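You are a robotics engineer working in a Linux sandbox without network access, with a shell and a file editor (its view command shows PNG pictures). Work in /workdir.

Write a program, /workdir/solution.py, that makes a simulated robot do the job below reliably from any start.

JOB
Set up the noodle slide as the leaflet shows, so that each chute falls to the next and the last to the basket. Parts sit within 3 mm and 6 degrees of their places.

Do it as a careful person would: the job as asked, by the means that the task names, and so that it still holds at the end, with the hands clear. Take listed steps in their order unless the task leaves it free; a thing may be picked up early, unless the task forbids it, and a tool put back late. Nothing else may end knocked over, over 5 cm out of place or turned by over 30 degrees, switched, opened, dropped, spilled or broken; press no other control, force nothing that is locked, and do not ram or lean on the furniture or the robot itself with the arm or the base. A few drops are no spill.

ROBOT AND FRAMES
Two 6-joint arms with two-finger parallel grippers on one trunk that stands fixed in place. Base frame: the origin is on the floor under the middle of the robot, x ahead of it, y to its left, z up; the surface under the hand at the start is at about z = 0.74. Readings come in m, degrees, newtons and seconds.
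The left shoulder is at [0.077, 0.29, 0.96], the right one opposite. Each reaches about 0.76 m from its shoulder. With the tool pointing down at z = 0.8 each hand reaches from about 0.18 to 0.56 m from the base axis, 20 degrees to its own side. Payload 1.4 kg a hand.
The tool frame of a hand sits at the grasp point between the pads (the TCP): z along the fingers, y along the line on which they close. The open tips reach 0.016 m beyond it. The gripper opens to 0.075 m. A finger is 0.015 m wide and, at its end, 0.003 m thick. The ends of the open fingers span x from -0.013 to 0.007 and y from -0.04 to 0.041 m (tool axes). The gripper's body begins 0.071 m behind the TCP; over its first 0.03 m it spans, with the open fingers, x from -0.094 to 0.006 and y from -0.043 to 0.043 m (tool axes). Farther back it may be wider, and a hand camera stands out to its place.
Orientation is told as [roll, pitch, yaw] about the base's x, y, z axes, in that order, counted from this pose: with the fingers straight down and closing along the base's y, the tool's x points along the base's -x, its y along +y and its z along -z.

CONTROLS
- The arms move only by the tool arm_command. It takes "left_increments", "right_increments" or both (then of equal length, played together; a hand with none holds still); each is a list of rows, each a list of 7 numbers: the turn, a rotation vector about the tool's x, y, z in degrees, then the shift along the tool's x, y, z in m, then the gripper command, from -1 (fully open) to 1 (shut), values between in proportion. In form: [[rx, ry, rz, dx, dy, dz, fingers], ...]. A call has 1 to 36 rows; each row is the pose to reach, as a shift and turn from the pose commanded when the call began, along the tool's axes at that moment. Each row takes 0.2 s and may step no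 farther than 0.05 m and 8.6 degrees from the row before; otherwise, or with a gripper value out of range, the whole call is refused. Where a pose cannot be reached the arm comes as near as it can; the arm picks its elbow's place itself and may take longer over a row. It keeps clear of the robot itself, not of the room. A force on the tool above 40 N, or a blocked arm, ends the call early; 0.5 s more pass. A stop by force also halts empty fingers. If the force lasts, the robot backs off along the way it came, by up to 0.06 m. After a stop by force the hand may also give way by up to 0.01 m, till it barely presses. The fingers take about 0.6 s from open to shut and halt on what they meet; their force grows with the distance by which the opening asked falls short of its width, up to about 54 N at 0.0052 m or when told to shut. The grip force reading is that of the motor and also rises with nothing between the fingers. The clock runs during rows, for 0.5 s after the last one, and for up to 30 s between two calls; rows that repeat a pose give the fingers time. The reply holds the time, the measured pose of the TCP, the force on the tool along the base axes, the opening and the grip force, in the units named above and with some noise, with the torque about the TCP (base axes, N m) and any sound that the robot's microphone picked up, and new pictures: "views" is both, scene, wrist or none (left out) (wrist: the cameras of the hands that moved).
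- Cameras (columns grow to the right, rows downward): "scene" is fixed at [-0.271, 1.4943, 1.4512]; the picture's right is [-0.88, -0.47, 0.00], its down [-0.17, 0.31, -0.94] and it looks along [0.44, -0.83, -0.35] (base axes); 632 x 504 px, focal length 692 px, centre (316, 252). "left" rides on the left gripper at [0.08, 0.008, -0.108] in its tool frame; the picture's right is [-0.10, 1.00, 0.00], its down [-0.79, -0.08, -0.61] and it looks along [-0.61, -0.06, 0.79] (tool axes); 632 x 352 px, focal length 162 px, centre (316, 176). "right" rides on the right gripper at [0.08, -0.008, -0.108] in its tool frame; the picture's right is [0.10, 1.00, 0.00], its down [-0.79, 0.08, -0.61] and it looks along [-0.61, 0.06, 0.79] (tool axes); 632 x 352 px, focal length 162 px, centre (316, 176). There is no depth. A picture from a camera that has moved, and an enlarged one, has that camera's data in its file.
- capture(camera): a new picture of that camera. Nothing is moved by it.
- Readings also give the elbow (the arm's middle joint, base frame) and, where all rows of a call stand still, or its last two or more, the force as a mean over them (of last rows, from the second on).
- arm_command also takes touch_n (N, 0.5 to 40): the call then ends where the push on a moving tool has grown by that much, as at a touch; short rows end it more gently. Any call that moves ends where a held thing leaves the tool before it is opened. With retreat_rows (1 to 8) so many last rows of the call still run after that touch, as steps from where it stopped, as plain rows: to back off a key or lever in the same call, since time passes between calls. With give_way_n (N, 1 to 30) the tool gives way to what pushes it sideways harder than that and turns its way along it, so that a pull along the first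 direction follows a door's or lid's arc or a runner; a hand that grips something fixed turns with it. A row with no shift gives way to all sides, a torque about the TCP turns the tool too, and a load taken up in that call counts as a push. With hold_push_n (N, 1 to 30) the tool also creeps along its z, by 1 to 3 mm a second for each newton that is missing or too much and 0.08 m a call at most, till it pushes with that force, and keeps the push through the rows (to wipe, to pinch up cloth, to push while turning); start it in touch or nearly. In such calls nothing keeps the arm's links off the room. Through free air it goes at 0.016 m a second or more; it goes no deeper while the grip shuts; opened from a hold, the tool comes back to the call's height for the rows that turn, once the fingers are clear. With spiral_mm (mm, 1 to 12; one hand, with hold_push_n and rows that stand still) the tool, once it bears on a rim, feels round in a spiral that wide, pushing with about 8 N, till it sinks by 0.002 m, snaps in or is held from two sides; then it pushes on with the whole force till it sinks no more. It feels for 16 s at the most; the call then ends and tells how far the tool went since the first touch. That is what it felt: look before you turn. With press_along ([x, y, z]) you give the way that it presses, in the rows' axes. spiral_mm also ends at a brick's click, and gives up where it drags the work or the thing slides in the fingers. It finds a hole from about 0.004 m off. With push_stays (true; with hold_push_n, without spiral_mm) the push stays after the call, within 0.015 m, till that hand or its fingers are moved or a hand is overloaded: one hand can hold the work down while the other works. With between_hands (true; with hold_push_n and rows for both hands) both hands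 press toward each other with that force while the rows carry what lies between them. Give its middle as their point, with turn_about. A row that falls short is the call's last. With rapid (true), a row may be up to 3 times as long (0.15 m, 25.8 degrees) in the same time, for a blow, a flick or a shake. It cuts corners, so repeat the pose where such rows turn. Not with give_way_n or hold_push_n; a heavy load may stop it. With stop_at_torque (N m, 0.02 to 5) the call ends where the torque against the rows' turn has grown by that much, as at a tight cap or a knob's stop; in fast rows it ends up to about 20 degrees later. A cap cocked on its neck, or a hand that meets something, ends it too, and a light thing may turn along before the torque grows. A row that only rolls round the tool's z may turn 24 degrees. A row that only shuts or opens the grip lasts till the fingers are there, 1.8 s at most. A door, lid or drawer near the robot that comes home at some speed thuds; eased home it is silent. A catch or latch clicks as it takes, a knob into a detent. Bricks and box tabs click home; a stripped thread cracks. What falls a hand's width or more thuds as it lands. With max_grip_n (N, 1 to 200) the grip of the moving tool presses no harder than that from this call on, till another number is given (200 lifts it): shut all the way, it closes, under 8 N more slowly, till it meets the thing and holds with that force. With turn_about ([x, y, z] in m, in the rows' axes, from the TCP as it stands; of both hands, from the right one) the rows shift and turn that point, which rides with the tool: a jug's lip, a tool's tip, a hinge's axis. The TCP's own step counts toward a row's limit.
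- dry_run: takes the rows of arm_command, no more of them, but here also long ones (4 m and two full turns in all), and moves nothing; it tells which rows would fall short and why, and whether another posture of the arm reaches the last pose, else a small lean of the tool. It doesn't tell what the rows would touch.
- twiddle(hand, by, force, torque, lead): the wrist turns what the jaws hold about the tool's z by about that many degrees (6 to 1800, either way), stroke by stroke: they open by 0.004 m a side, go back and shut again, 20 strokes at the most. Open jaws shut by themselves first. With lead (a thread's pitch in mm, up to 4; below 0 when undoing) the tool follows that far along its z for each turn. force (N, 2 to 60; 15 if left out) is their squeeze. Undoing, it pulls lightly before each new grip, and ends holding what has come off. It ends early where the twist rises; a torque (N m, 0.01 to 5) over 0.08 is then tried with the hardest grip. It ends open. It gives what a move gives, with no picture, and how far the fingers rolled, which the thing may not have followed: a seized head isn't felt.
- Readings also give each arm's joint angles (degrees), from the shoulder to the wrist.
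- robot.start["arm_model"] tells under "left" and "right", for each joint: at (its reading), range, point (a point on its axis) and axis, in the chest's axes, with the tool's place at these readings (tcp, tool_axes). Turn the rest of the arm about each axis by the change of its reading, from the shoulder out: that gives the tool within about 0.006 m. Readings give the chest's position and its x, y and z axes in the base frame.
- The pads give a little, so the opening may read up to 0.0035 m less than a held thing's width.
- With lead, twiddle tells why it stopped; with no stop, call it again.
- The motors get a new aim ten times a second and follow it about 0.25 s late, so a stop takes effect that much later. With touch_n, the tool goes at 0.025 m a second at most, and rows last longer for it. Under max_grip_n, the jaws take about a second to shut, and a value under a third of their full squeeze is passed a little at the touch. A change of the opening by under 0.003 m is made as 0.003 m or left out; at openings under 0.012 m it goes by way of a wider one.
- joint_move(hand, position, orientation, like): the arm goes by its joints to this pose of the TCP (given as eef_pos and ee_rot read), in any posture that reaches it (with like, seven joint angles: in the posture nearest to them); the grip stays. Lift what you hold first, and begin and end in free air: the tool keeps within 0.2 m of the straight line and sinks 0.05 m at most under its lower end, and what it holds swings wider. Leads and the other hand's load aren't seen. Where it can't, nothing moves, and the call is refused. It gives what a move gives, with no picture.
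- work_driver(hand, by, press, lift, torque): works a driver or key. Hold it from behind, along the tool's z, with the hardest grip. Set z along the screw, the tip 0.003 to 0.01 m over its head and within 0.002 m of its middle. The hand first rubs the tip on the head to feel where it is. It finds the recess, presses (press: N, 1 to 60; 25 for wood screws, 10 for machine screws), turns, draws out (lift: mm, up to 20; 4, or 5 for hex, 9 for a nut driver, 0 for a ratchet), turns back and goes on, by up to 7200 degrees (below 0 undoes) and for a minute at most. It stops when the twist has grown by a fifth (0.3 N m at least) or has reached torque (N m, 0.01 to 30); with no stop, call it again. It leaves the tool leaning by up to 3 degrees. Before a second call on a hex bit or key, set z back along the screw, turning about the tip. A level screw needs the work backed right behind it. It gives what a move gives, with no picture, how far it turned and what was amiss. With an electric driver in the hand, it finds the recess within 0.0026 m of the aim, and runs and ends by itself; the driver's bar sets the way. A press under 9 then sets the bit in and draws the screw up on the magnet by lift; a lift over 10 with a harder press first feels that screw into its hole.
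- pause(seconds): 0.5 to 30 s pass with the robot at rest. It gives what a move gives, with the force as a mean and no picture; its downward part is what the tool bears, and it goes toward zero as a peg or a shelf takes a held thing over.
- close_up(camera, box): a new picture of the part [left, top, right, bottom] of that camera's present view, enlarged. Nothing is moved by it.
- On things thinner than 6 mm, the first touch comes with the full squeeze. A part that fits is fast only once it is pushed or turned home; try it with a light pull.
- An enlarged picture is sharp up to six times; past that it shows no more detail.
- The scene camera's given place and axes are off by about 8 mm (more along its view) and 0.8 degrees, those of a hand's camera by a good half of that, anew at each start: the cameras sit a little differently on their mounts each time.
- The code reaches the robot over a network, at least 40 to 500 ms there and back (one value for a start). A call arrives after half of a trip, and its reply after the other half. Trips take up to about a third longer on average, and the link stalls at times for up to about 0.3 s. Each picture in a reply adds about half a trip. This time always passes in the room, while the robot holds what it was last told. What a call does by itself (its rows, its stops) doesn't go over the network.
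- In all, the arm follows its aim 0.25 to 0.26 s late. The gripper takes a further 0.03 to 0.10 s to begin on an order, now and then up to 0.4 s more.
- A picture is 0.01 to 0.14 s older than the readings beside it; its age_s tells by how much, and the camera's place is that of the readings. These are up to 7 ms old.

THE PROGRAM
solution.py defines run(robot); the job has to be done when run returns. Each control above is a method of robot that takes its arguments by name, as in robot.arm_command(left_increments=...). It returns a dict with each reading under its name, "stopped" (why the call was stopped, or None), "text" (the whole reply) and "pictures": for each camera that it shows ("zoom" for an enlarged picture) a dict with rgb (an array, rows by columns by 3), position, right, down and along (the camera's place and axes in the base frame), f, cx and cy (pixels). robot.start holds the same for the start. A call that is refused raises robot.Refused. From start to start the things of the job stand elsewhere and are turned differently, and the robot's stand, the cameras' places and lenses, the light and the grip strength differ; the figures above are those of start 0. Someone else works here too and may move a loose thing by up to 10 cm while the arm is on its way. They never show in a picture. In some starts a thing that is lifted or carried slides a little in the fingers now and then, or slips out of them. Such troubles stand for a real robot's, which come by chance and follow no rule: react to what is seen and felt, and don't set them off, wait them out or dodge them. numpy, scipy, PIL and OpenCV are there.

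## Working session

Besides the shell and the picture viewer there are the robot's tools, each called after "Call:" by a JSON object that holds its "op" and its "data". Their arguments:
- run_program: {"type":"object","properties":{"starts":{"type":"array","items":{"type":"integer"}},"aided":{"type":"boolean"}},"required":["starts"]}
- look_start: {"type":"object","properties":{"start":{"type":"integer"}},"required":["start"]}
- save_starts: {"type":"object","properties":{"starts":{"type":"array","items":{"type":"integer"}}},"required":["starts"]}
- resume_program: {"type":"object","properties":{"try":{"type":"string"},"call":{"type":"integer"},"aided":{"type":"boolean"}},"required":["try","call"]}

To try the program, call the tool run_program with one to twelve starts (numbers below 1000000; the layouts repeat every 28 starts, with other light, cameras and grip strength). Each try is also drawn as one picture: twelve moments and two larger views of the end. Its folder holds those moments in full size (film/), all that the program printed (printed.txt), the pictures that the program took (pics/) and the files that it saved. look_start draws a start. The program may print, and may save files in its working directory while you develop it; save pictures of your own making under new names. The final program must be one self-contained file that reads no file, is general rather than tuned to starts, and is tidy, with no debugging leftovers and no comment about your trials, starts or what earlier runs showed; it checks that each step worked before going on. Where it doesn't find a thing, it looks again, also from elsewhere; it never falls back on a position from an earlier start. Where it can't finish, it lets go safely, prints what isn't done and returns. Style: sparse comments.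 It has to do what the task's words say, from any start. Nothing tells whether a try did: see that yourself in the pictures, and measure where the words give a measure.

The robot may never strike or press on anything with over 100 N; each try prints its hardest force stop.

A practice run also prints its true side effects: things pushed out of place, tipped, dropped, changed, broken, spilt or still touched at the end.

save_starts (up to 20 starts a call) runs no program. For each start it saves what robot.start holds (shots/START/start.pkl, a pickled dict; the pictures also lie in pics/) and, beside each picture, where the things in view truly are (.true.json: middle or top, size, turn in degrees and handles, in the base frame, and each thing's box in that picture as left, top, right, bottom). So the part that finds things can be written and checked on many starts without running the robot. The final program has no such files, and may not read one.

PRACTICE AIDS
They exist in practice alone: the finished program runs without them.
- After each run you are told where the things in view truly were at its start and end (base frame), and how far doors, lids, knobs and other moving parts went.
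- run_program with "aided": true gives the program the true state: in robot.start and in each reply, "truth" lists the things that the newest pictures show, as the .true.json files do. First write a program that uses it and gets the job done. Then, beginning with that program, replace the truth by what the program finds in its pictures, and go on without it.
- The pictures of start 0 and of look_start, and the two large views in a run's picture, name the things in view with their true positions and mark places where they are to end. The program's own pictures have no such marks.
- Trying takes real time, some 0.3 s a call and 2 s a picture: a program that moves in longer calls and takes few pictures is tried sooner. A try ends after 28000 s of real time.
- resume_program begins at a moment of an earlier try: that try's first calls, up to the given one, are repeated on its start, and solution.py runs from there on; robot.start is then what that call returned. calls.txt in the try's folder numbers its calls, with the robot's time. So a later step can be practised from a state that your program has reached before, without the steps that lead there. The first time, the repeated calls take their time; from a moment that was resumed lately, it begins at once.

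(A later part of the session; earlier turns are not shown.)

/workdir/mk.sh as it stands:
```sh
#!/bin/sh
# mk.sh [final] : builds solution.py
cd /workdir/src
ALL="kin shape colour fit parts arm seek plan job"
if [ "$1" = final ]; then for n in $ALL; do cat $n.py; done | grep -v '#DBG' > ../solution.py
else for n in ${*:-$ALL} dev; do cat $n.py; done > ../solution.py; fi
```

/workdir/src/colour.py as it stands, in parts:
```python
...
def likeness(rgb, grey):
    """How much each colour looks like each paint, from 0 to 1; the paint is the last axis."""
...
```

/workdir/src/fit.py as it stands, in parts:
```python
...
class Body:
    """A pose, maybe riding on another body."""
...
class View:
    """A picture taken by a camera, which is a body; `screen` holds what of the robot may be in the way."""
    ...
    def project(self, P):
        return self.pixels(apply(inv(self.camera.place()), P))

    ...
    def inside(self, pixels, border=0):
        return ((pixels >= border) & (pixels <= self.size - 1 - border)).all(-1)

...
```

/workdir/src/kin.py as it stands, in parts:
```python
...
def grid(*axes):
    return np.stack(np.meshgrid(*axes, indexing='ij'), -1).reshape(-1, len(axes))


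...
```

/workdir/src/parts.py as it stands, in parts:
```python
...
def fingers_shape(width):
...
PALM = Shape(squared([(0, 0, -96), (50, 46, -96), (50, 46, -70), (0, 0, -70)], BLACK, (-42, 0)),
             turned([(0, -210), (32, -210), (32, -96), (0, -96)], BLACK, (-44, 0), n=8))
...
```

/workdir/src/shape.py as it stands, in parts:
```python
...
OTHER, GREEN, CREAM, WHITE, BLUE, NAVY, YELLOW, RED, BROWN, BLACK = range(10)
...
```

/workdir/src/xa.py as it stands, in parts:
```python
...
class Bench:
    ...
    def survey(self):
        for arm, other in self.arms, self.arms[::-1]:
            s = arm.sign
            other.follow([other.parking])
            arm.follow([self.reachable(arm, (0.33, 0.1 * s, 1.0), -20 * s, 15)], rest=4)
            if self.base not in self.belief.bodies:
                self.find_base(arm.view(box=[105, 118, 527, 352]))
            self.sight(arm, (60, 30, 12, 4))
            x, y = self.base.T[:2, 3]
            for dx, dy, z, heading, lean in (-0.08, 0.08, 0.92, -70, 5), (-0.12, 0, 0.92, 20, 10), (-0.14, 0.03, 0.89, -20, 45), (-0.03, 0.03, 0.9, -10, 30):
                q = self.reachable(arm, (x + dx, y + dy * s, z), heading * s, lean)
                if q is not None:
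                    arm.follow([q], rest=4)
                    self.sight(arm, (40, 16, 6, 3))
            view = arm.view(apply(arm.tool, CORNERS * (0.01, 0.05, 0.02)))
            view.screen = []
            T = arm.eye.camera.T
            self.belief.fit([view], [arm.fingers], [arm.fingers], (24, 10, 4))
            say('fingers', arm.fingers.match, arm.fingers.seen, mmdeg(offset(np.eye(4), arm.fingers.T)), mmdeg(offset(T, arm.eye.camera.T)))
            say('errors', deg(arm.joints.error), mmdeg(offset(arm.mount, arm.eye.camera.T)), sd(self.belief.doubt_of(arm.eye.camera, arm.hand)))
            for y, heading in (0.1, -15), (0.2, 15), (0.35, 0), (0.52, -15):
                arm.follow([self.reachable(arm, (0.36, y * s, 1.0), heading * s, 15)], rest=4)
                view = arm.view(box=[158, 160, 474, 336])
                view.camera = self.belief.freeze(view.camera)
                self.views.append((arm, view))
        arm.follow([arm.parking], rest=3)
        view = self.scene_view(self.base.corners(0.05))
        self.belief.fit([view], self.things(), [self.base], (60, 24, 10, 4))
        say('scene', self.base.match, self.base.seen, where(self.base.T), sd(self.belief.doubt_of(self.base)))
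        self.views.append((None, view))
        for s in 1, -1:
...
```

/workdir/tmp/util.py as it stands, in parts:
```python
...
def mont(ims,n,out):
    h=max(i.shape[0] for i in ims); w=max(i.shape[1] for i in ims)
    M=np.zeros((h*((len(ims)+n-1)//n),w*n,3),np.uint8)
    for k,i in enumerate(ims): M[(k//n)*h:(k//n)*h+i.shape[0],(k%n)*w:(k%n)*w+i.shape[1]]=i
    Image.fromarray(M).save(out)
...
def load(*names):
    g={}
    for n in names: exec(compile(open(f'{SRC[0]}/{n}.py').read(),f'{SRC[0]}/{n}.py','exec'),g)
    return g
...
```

```bash
cd /workdir && cat runs/014_start0/log.txt runs/014_start1/log.txt; grep -h -E "base|fingers|scene|NOTE" runs/014_start{5,13}/log.txt; cd tmp; cat > q.py <<'E'
from util import *
K=pickle.load(open('/workdir/runs/014_start13/kept.pkl','rb'))
mont([cv2.resize(cv2.rotate(v[1]['rgb'],cv2.ROTATE_180) if v[0] else v[1]['rgb'][76:428],None,fx=2/3,fy=2/3,interpolation=cv2.INTER_AREA) for v in K['views']],3,'a.png')
E
python3 q.py
```

```text
[3 p1 2s] base [0.42, 0.41, 0.19, 0.95]
[4 p2 3s] sight left 0.98 436 [-0.5  0.   0.1 -0.1 -0.2 -0.1] (503 39 740 y-89 t0)
[6 p3 4s] sight left 0.98 368 [ 0.7 -0.7  0.5 -0.2 -0.3  0.4] (503 36 740 y-90 t0)
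[8 p4 6s] sight left 0.98 500 [ 3.   2.7  4.5  0.2 -0.5  0.3] (508 34 740 y-90 t0)
[10 p5 8s] sight left 0.89 546 [ 3.3 -0.6 -2.9  0.2 -0.5  0.5] (507 34 740 y-91 t0)
[12 p6 9s] sight left 0.96 297 [-1.  -0.7 -0.7  0.1 -0.   0. ] (507 35 740 y-91 t0)
[13 p7 9s] fingers 0.81 256 [ 0.4 -0.1  0.  -0.1 -0.5  0.1] [ 0.1  1.1  0.7  0.2  0.  -0.2]
[13 p7 9s] errors [-0.23 -0.11  0.26 -1.61 -0.76  2.39] [ 0.7  3.6 -0.   0.3 -0.  -0.1] [0.8 0.6 0.6 0.2 0.2 0.3]
[24 p12 17s] sight right 0.96 451 [ 1.3  1.1 -3.3 -0.6  0.4 -1.8] (506 31 740 y-91 t0)
[26 p13 19s] sight right 0.98 385 [-6.2 -5.   0.4 -0.4 -0.  -0.6] (507 33 740 y-91 t0)
[28 p14 21s] sight right 0.98 494 [ 1.6  1.   2.4  0.1 -0.3 -0.2] (507 32 740 y-91 t0)
[30 p15 22s] sight right 0.97 546 [-2.9 -3.  -2.7  0.3 -0.2 -0.2] (505 29 740 y-91 t0)
[32 p16 24s] sight right 0.96 280 [ 0.6 -0.8 -0.8  0.   0.1 -0.1] (504 28 740 y-91 t0)
[33 p17 24s] fingers 0.81 267 [ 0.   0.1  0.3 -0.2 -0.4 -0.1] [ 0.1  1.  -0.8  0.1 -0.1  0.1]
[33 p17 24s] errors [-0.04  0.4  -0.24 -0.68  0.47 -1.8 ] [ 3.1 -1.5 -6.8  0.1 -0.3 -0.3] [0.8 0.7 0.6 0.2 0.2 0.3]
[43 p22 31s] scene 0.88 528 (504 29 740 y-91 t0) [1.9 1.3 0.2 0.  0.  0.2]
[3 p1 2s] base [0.43, 0.91, 0.34, 0.45]
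[4 p2 2s] sight left 0.99 436 [-0.5  0.6 -1.7  0.3 -0.1 -0. ] (492 133 740 y170 t0)
[6 p3 4s] sight left 0.85 379 [-0.7 -3.  -5.7  0.1  0.5  0.2] (487 134 740 y169 t0)
[8 p4 6s] sight left 0.99 405 [ 3.7  0.3  0.2  0.2 -0.6  0.3] (489 135 740 y169 t0)
[10 p5 7s] sight left 0.97 555 [ 1.3 -1.7 -6.1  0.1 -0.3  0.3] (487 134 740 y169 t0)
[12 p6 8s] sight left 0.99 238 [-1.1 -0.5 -0.1 -0.   0.  -0.1] (487 135 740 y169 t0)
[13 p7 9s] fingers 0.87 267 [ 0.3 -0.   0.2  0.1 -0.5  0. ] [-0.1  1.3  0.3  0.2  0.   0. ]
[13 p7 9s] errors [ 0.47 -0.58  0.89 -1.29  1.07  0.93] [ 0.3  1.9 -8.   0.8  0.   0.1] [0.8 0.7 0.6 0.2 0.2 0.3]
[24 p12 16s] sight right 0.89 444 [ 0.7  1.7  5.9 -0.2 -0.2  0. ] (486 132 740 y169 t0)
[26 p13 18s] sight right 0.97 531 [ 0.8  0.2 -0.9  0.5 -0.1 -0. ] (486 132 740 y169 t0)
[28 p14 19s] sight right 0.94 611 [-4.3 -0.2  1.7  0.5  0.2 -0.6] (486 131 740 y168 t0)
[30 p15 21s] sight right 0.97 248 [ 0.4  0.  -0.1 -0.1 -0.1  0. ] (485 130 740 y168 t0)
[31 p16 21s] fingers 0.59 255 [ 1.   0.1 -0.6 -0.5 -0.1 -0.2] [ 1.  -0.5  4.8  0.1 -0.7  0.1]
[31 p16 21s] errors [-0.42  0.33 -0.17 -0.08 -0.19 -0.74] [ 4.4  0.7  6.2  0.  -0.5  0.1] [0.8 0.7 0.6 0.2 0.2 0.3]
[41 p21 28s] scene 0.86 529 (486 134 740 y168 t0) [1.5 1.8 0.2 0.  0.  0.2]
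[3 p1 2s] base [0.45, 0.51, 0.39, 0.96]
[13 p7 8s] fingers 0.82 269 [ 0.7 -0.   0.6  0.1 -0.5  0.1] [-0.3  2.5 -0.6  0.2  0.1 -0.1]
[33 p17 21s] fingers 0.74 268 [ 0.8  0.7  0.  -0.4 -0.3 -0. ] [-1.8  1.4  1.1  0.2  0.1 -0.2]
[43 p22 27s] scene 0.94 587 (486 49 740 y-88 t0) [2.  1.4 0.2 0.  0.  0.2]
[3 p1 2s] base [0.39, 0.58, 0.35, 0.94]
[13 p7 9s] fingers 0.78 265 [ 1.1 -0.2 -0.   0.1 -0.3 -0.2] [ 1.4  1.9  1.5  0.2 -0.3  0.5]
[33 p17 24s] fingers 0.8 266 [ 0.7 -0.   0.3 -0.2 -0.3 -0.1] [ 0.9  2.1 -0.2  0.1 -0.2  0.2]
[43 p22 30s] scene 0.85 579 (500 -18 740 y-90 t0) [2.  1.3 0.2 0.  0.  0.2]
```

View /workdir/tmp/a.png

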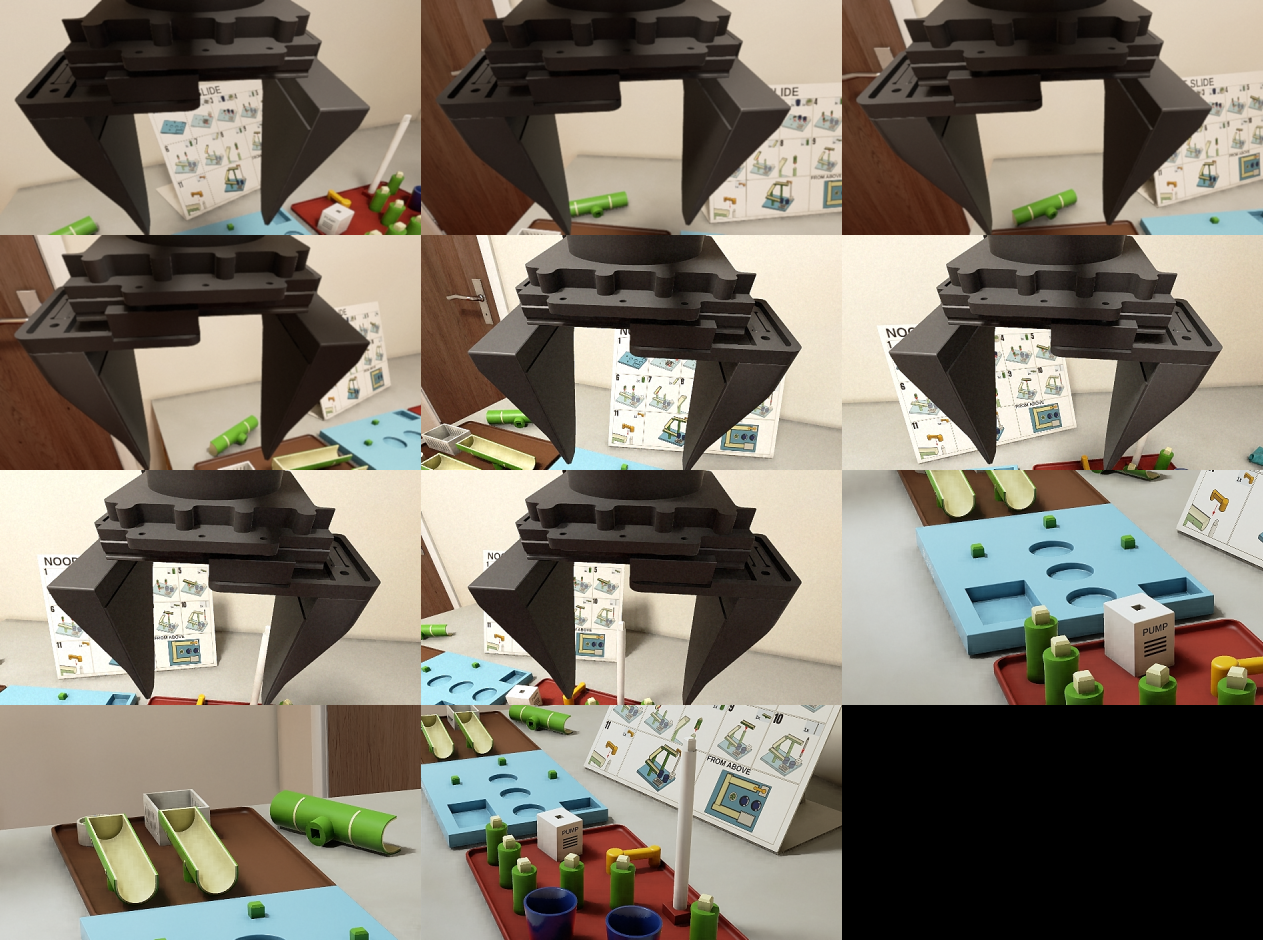

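```bash
cd /workdir && sed -i 's/box=\[158, 160, 474, 336\]/box=[158, 16, 474, 192]/; s/box=\[105, 118, 527, 352\]/box=[105, 0, 527, 234]/; s/for y, heading in (0.1, -15), (0.2, 15), (0.35, 0), (0.52, -15):/for y, heading in (0.1, 0), (0.24, 0), (0.38, 0), (0.52, 0):/; s/(0.36, y \* s, 1.0), heading \* s, 15/(0.38, y * s, 1.0), heading * s, 15/' src/xa.py && ./mk.sh kin shape colour fit parts arm xa && rm -rf runs/014*
```

```text
(no output)
```

Call:
{"op": "run_program", "data": {"starts": [1,4,7,9,12,13], "aided": true}}

```text
start 1: the program ran to its end; ended at 84 s after 45 calls; force stops 0; side effects: none; picture: runs/015_start1/film.png
truly, at the start (base frame, m): noodle slide base middle [0.484, 0.135, 0.757], turned 169.0 degrees; post piece middle [0.439, -0.08, 0.776], turned -90.0 degrees; bamboo chute middle [0.457, 0.403, 0.77], turned -91.0 degrees; post piece middle [0.584, -0.351, 0.776], turned -109.0 degrees; post piece middle [0.439, -0.14, 0.776], turned -90.0 degrees; bamboo chute middle [0.531, 0.402, 0.77], turned -91.0 degrees; post piece middle [0.493, -0.067, 0.776], turned -65.0 degrees; post piece middle [0.439, -0.2, 0.776], turned -90.0 degrees; post piece middle [0.515, -0.238, 0.776], turned -122.0 degrees; bamboo chute middle [0.605, 0.401, 0.77], turned -91.0 degrees; dipping cup middle [0.445, -0.27, 0.77], turned -90.0 degrees; dipping cup middle [0.507, -0.332, 0.77], turned -90.0 degrees; noodle basket middle [0.548, 0.57, 0.764], turned -91.0 degrees; spring onion dish middle [0.463, 0.571, 0.757], turned -91.0 degrees; water pump middle [0.583, -0.09, 0.77], turned -90.0 degrees; riser pipe middle [0.592, -0.275, 0.848], turned -90.0 degrees
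truly, at the end (base frame, m): noodle slide base middle [0.484, 0.135, 0.757], turned 169.0 degrees; post piece middle [0.439, -0.08, 0.776], turned -90.0 degrees; bamboo chute middle [0.457, 0.403, 0.77], turned -91.0 degrees; post piece middle [0.584, -0.351, 0.776], turned -109.0 degrees; post piece middle [0.439, -0.14, 0.776], turned -90.0 degrees; bamboo chute middle [0.531, 0.402, 0.77], turned -91.0 degrees; post piece middle [0.493, -0.067, 0.776], turned -65.0 degrees; post piece middle [0.439, -0.2, 0.776], turned -90.0 degrees; post piece middle [0.515, -0.238, 0.776], turned -122.0 degrees; bamboo chute middle [0.605, 0.401, 0.77], turned -91.0 degrees; dipping cup middle [0.445, -0.27, 0.77], turned -90.0 degrees; dipping cup middle [0.507, -0.332, 0.77], turned -90.0 degrees; noodle basket middle [0.548, 0.57, 0.764], turned -91.0 degrees; spring onion dish middle [0.463, 0.571, 0.757], turned -91.0 degrees; water pump middle [0.583, -0.09, 0.77], turned -90.0 degrees; riser pipe middle [0.592, -0.275, 0.848], turned -90.0 degrees

start 4: the program ran to its end; ended at 91 s after 45 calls; force stops 0; side effects: none; picture: runs/015_start4/film.png
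truly, at the start (base frame, m): noodle slide base middle [0.5, 0.029, 0.757], turned -94.0 degrees; post piece middle [0.439, -0.18, 0.776], turned -90.0 degrees; bamboo chute middle [0.443, 0.306, 0.77], turned -90.0 degrees; post piece middle [0.528, -0.175, 0.776], turned -114.0 degrees; post piece middle [0.439, -0.24, 0.776], turned -90.0 degrees; bamboo chute middle [0.517, 0.306, 0.77], turned -90.0 degrees; post piece middle [0.495, -0.278, 0.776], turned 93.0 degrees; post piece middle [0.439, -0.3, 0.776], turned -90.0 degrees; post piece middle [0.648, -0.336, 0.771], turned 5.0 degrees; bamboo chute middle [0.649, 0.41, 0.765], turned -45.0 degrees; dipping cup middle [0.445, -0.37, 0.77], turned -90.0 degrees; dipping cup middle [0.533, -0.365, 0.77], turned 169.0 degrees; noodle basket middle [0.532, 0.473, 0.764], turned -90.0 degrees; spring onion dish middle [0.447, 0.473, 0.757], turned -90.0 degrees; water pump middle [0.559, -0.256, 0.77], turned 78.0 degrees; riser pipe middle [0.592, -0.375, 0.848], turned -90.0 degrees
truly, at the end (base frame, m): noodle slide base middle [0.5, 0.029, 0.757], turned -94.0 degrees; post piece middle [0.439, -0.18, 0.776], turned -90.0 degrees; bamboo chute middle [0.443, 0.306, 0.77], turned -90.0 degrees; post piece middle [0.528, -0.175, 0.776], turned -114.0 degrees; post piece middle [0.439, -0.24, 0.776], turned -90.0 degrees; bamboo chute middle [0.517, 0.306, 0.77], turned -90.0 degrees; post piece middle [0.495, -0.278, 0.776], turned 93.0 degrees; post piece middle [0.439, -0.3, 0.776], turned -90.0 degrees; post piece middle [0.648, -0.336, 0.771], turned 5.0 degrees; bamboo chute middle [0.649, 0.41, 0.765], turned -45.0 degrees; dipping cup middle [0.445, -0.37, 0.77], turned -90.0 degrees; dipping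 cup middle [0.533, -0.365, 0.77], turned 169.0 degrees; noodle basket middle [0.532, 0.473, 0.764], turned -90.0 degrees; spring onion dish middle [0.447, 0.473, 0.757], turned -90.0 degrees; water pump middle [0.559, -0.256, 0.77], turned 78.0 degrees; riser pipe middle [0.592, -0.375, 0.848], turned -90.0 degrees

start 7: the program ran to its end; ended at 86 s after 45 calls; force stops 0; side effects: none; picture: runs/015_start7/film.png
truly, at the start (base frame, m): noodle slide base middle [0.433, -0.079, 0.757], turned 176.0 degrees; post piece middle [0.384, -0.272, 0.776], turned -92.0 degrees; bamboo chute middle [0.393, 0.206, 0.77], turned -90.0 degrees; post piece middle [0.597, -0.262, 0.771], turned 77.0 degrees; post piece middle [0.382, -0.332, 0.776], turned -92.0 degrees; bamboo chute middle [0.467, 0.206, 0.77], turned -90.0 degrees; post piece middle [0.446, -0.334, 0.776], turned -92.0 degrees; post piece middle [0.38, -0.392, 0.776], turned -92.0 degrees; post piece middle [0.476, -0.454, 0.776], turned 16.0 degrees; bamboo chute middle [0.651, 0.288, 0.765], turned 72.0 degrees; dipping cup middle [0.384, -0.462, 0.77], turned -92.0 degrees; dipping cup middle [0.475, -0.522, 0.77], turned -20.0 degrees; noodle basket middle [0.482, 0.373, 0.764], turned -90.0 degrees; spring onion dish middle [0.397, 0.373, 0.757], turned -90.0 degrees; water pump middle [0.528, -0.287, 0.77], turned -92.0 degrees; riser pipe middle [0.531, -0.472, 0.848], turned -92.0 degrees
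truly, at the end (base frame, m): noodle slide base middle [0.433, -0.079, 0.757], turned 176.0 degrees; post piece middle [0.384, -0.272, 0.776], turned -92.0 degrees; bamboo chute middle [0.393, 0.206, 0.77], turned -90.0 degrees; post piece middle [0.597, -0.262, 0.771], turned 77.0 degrees; post piece middle [0.382, -0.332, 0.776], turned -92.0 degrees; bamboo chute middle [0.467, 0.206, 0.77], turned -90.0 degrees; post piece middle [0.446, -0.334, 0.776], turned -92.0 degrees; post piece middle [0.38, -0.392, 0.776], turned -92.0 degrees; post piece middle [0.476, -0.454, 0.776], turned 16.0 degrees; bamboo chute middle [0.651, 0.288, 0.765], turned 72.0 degrees; dipping cup middle [0.384, -0.462, 0.77], turned -92.0 degrees; dipping cup middle [0.475, -0.522, 0.77], turned -20.0 degrees; noodle basket middle [0.482, 0.373, 0.764], turned -90.0 degrees; spring onion dish middle [0.397, 0.373, 0.757], turned -90.0 degrees; water pump middle [0.528, -0.287, 0.77], turned -92.0 degrees; riser pipe middle [0.531, -0.472, 0.848], turned -92.0 degrees

start 9: the program ran to its end; ended at 87 s after 45 calls; force stops 0; side effects: none; picture: runs/015_start9/film.png
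truly, at the start (base frame, m): noodle slide base middle [0.512, 0.074, 0.757], turned -91.0 degrees; post piece middle [0.439, -0.13, 0.776], turned -90.0 degrees; bamboo chute middle [0.443, 0.356, 0.77], turned -90.0 degrees; post piece middle [0.493, -0.115, 0.776], turned 153.0 degrees; post piece middle [0.439, -0.19, 0.776], turned -90.0 degrees; bamboo chute middle [0.517, 0.356, 0.77], turned -90.0 degrees; post piece middle [0.503, -0.19, 0.776], turned -90.0 degrees; post piece middle [0.439, -0.25, 0.776], turned -90.0 degrees; post piece middle [0.503, -0.25, 0.776], turned -90.0 degrees; bamboo chute middle [0.613, 0.375, 0.77], turned 103.0 degrees; dipping cup middle [0.445, -0.32, 0.77], turned -90.0 degrees; dipping cup middle [0.519, -0.324, 0.77], turned 71.0 degrees; noodle basket middle [0.532, 0.523, 0.764], turned -90.0 degrees; spring onion dish middle [0.447, 0.523, 0.757], turned -90.0 degrees; water pump middle [0.583, -0.14, 0.77], turned -90.0 degrees; riser pipe middle [0.592, -0.325, 0.848], turned -90.0 degrees
truly, at the end (base frame, m): noodle slide base middle [0.512, 0.074, 0.757], turned -91.0 degrees; post piece middle [0.439, -0.13, 0.776], turned -90.0 degrees; bamboo chute middle [0.443, 0.356, 0.77], turned -90.0 degrees; post piece middle [0.493, -0.115, 0.776], turned 153.0 degrees; post piece middle [0.439, -0.19, 0.776], turned -90.0 degrees; bamboo chute middle [0.517, 0.356, 0.77], turned -90.0 degrees; post piece middle [0.503, -0.19, 0.776], turned -90.0 degrees; post piece middle [0.439, -0.25, 0.776], turned -90.0 degrees; post piece middle [0.503, -0.25, 0.776], turned -90.0 degrees; bamboo chute middle [0.613, 0.375, 0.77], turned 103.0 degrees; dipping cup middle [0.445, -0.32, 0.77], turned -90.0 degrees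; dipping cup middle [0.519, -0.324, 0.77], turned 71.0 degrees; noodle basket middle [0.532, 0.523, 0.764], turned -90.0 degrees; spring onion dish middle [0.447, 0.523, 0.757], turned -90.0 degrees; water pump middle [0.583, -0.14, 0.77], turned -90.0 degrees; riser pipe middle [0.592, -0.325, 0.848], turned -90.0 degrees

start 12: the program ran to its end; ended at 84 s after 45 calls; force stops 0; side effects: none; picture: runs/015_start12/film.png
truly, at the start (base frame, m): noodle slide base middle [0.524, -0.023, 0.757], turned -90.0 degrees; post piece middle [0.44, -0.228, 0.776], turned -90.0 degrees; bamboo chute middle [0.443, 0.256, 0.77], turned -90.0 degrees; post piece middle [0.614, -0.33, 0.776], turned -10.0 degrees; post piece middle [0.44, -0.288, 0.776], turned -90.0 degrees; bamboo chute middle [0.517, 0.256, 0.77], turned -90.0 degrees; post piece middle [0.53, -0.275, 0.776], turned -170.0 degrees; post piece middle [0.44, -0.348, 0.776], turned -90.0 degrees; post piece middle [0.549, -0.369, 0.776], turned 38.0 degrees; bamboo chute middle [0.591, 0.256, 0.77], turned -90.0 degrees; dipping cup middle [0.446, -0.418, 0.77], turned -90.0 degrees; dipping cup middle [0.507, -0.481, 0.77], turned -90.0 degrees; noodle basket middle [0.532, 0.423, 0.764], turned -90.0 degrees; spring onion dish middle [0.447, 0.423, 0.757], turned -90.0 degrees; water pump middle [0.607, -0.239, 0.77], turned -180.0 degrees; riser pipe middle [0.593, -0.424, 0.848], turned -90.0 degrees
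truly, at the end (base frame, m): noodle slide base middle [0.524, -0.023, 0.757], turned -90.0 degrees; post piece middle [0.44, -0.228, 0.776], turned -90.0 degrees; bamboo chute middle [0.443, 0.256, 0.77], turned -90.0 degrees; post piece middle [0.614, -0.33, 0.776], turned -10.0 degrees; post piece middle [0.44, -0.288, 0.776], turned -90.0 degrees; bamboo chute middle [0.517, 0.256, 0.77], turned -90.0 degrees; post piece middle [0.53, -0.275, 0.776], turned -170.0 degrees; post piece middle [0.44, -0.348, 0.776], turned -90.0 degrees; post piece middle [0.549, -0.369, 0.776], turned 38.0 degrees; bamboo chute middle [0.591, 0.256, 0.77], turned -90.0 degrees; dipping cup middle [0.446, -0.418, 0.77], turned -90.0 degrees; dipping cup middle [0.507, -0.481, 0.77], turned -90.0 degrees; noodle basket middle [0.532, 0.423, 0.764], turned -90.0 degrees; spring onion dish middle [0.447, 0.423, 0.757], turned -90.0 degrees; water pump middle [0.607, -0.239, 0.77], turned -180.0 degrees; riser pipe middle [0.593, -0.424, 0.848], turned -90.0 degrees

start 13: the program ran to its end; ended at 90 s after 45 calls; force stops 0; side effects: none; picture: runs/015_start13/film.png
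truly, at the start (base frame, m): noodle slide base middle [0.505, -0.014, 0.757], turned -90.0 degrees; post piece middle [0.439, -0.23, 0.776], turned -90.0 degrees; bamboo chute middle [0.443, 0.256, 0.77], turned -90.0 degrees; post piece middle [0.582, -0.487, 0.776], turned -49.0 degrees; post piece middle [0.439, -0.29, 0.776], turned -90.0 degrees; bamboo chute middle [0.517, 0.256, 0.77], turned -90.0 degrees; post piece middle [0.491, -0.36, 0.776], turned 37.0 degrees; post piece middle [0.439, -0.35, 0.776], turned -90.0 degrees; post piece middle [0.542, -0.384, 0.776], turned 142.0 degrees; bamboo chute middle [0.684, 0.348, 0.758], turned -58.0 degrees; dipping cup middle [0.445, -0.42, 0.77], turned -90.0 degrees; dipping cup middle [0.507, -0.482, 0.77], turned -90.0 degrees; noodle basket middle [0.532, 0.423, 0.764], turned -90.0 degrees; spring onion dish middle [0.447, 0.423, 0.757], turned -90.0 degrees; water pump middle [0.523, -0.232, 0.77], turned 13.0 degrees; riser pipe middle [0.592, -0.425, 0.848], turned -90.0 degrees
truly, at the end (base frame, m): noodle slide base middle [0.505, -0.014, 0.757], turned -90.0 degrees; post piece middle [0.439, -0.23, 0.776], turned -90.0 degrees; bamboo chute middle [0.443, 0.256, 0.77], turned -90.0 degrees; post piece middle [0.582, -0.487, 0.776], turned -49.0 degrees; post piece middle [0.439, -0.29, 0.776], turned -90.0 degrees; bamboo chute middle [0.517, 0.256, 0.77], turned -90.0 degrees; post piece middle [0.491, -0.36, 0.776], turned 37.0 degrees; post piece middle [0.439, -0.35, 0.776], turned -90.0 degrees; post piece middle [0.542, -0.384, 0.776], turned 142.0 degrees; bamboo chute middle [0.684, 0.348, 0.758], turned -58.0 degrees; dipping cup middle [0.445, -0.42, 0.77], turned -90.0 degrees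; dipping cup middle [0.507, -0.482, 0.77], turned -90.0 degrees; noodle basket middle [0.532, 0.423, 0.764], turned -90.0 degrees; spring onion dish middle [0.447, 0.423, 0.757], turned -90.0 degrees; water pump middle [0.523, -0.232, 0.77], turned 13.0 degrees; riser pipe middle [0.592, -0.425, 0.848], turned -90.0 degrees
```

```bash
cd /workdir/tmp; cat > q.py <<'E'
from util import *
ims=[]
for s,idx in ((1,(1,3,4,6)),(13,(1,2,5,7)),(7,(0,2,5,7))):
    K=pickle.load(open(f'/workdir/runs/015_start{s}/kept.pkl','rb'))
    ims+=[cv2.resize(cv2.rotate(K['views'][i][1]['rgb'],cv2.ROTATE_180),None,fx=2/3,fy=2/3,interpolation=cv2.INTER_AREA) for i in idx]
mont(ims,3,'a.png')
E
python3 q.py
```

```text
(no output)
```

View /workdir/tmp/a.png

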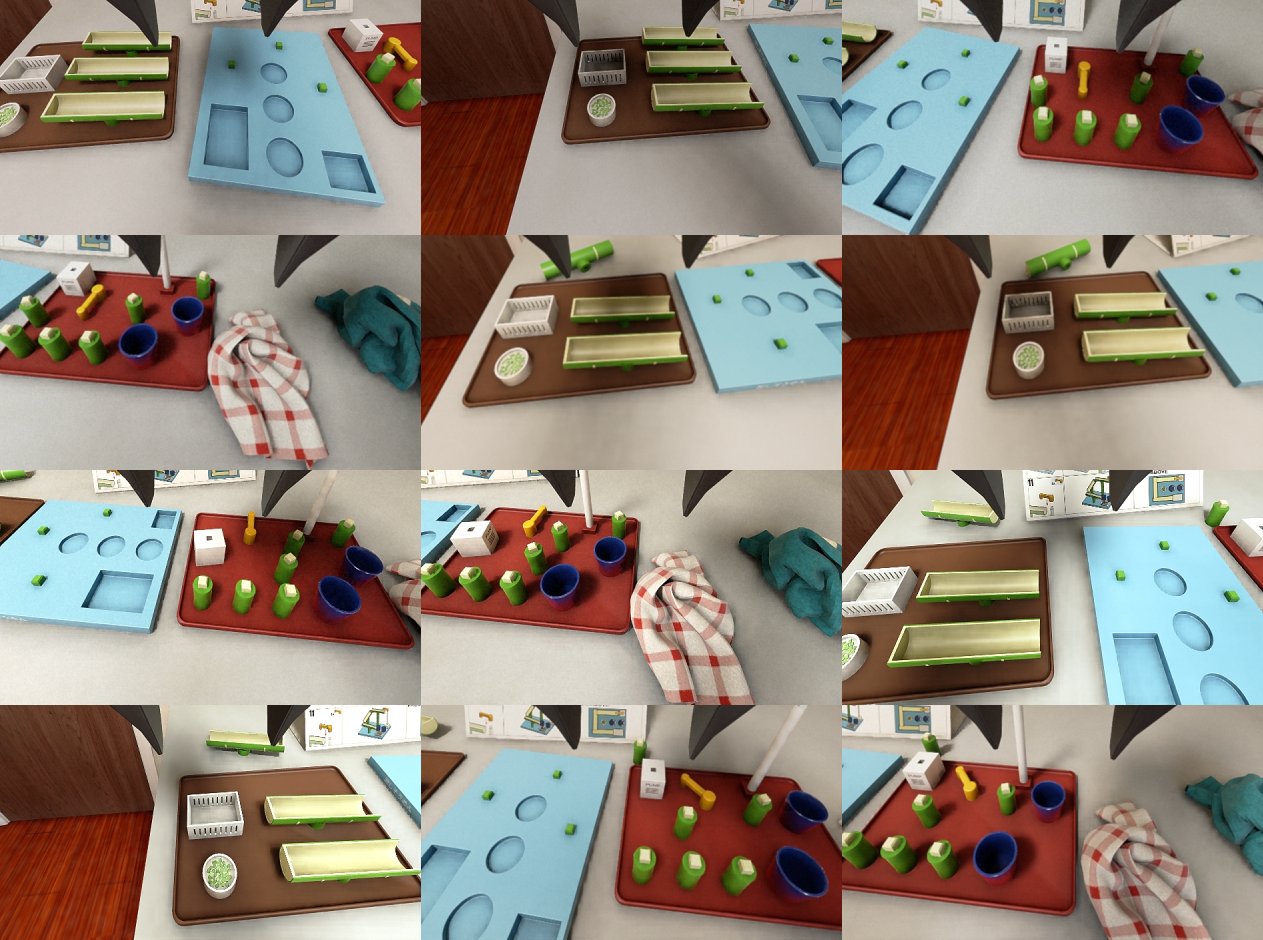

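```bash
cd /workdir/tmp; cat > sv.py <<'E'
from util import *
G=load('kin','shape','colour','fit','parts'); globals().update(G)
def views_of(s,run='015'):
    K=pickle.load(open(f'/workdir/runs/{run}_start{s}/kept.pkl','rb')); out=[]
    for side,pic,T,grey,mount in K['views']:
        cam=Body(T); v=View(pic,cam,grey,[Body(inv(mount),PALM,cam),Body(inv(mount),fingers_shape(.075),cam)] if side else []); v.side=side; out.append(v)
    return out,K['base'][0]
if __name__=='__main__':
    ims=[]
    for s in (1,4,7,9,12,13):
        vs,B=views_of(s); xs=np.arange(0.85,0.25,-0.0025); ys=np.arange(0.8,-0.75,-0.0025); P=grid(xs,ys,[0.745])
        acc=[]
        for v in vs[:8]:
            p=v.project(P).reshape(len(xs),len(ys),2).astype(np.float32); im=cv2.remap(v.rgb,p,None,cv2.INTER_LINEAR).astype(float); im[~v.inside(p)|(im.max(2)<70)&(np.ptp(im,axis=2)<15)]=np.nan; acc.append(im)
        im=np.nan_to_num(np.nanmedian(acc,0)).astype(np.uint8); ims.append(im)
        L=likeness(im,vs[0].grey)
        for c in RED,BROWN:
            m=cv2.morphologyEx((L[...,c]>0.5).astype(np.uint8),cv2.MORPH_OPEN,np.ones((3,3))); m[:,:60]=0 if s!=1 else m[:,:60]*(np.arange(60)>55); lab,n=ndimage.label(m); k=np.bincount(lab[lab>0]).argmax()
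            print(s,np.round(np.hstack(cv2.minAreaRect(P.reshape(len(xs),-1,3)[lab==k][:,:2].astype(np.float32)*1000))))
    mont(ims,2,'a.png')
E
python3 sv.py 2>/dev/null
```

```text
1 [ 550. -200.  305.  170.   90.]
1 [481. 471. 334. 126.  89.]
4 [ 523. -318.  334.  234.   89.]
4 [471. 368. 331. 122.  89.]
7 [ 465. -396.  332.  230.   90.]
7 [586. 572. 155. 528.  90.]
9 [ 508. -262.  335.  235.   90.]
9 [465. 429. 332. 155.  90.]
12 [ 527. -354.  236.  332.    1.]
12 [680. 596. 108. 340.  90.]
13 [ 541. -321.  238.  172.   90.]
13 [669. 589. 312. 122.   0.]
```

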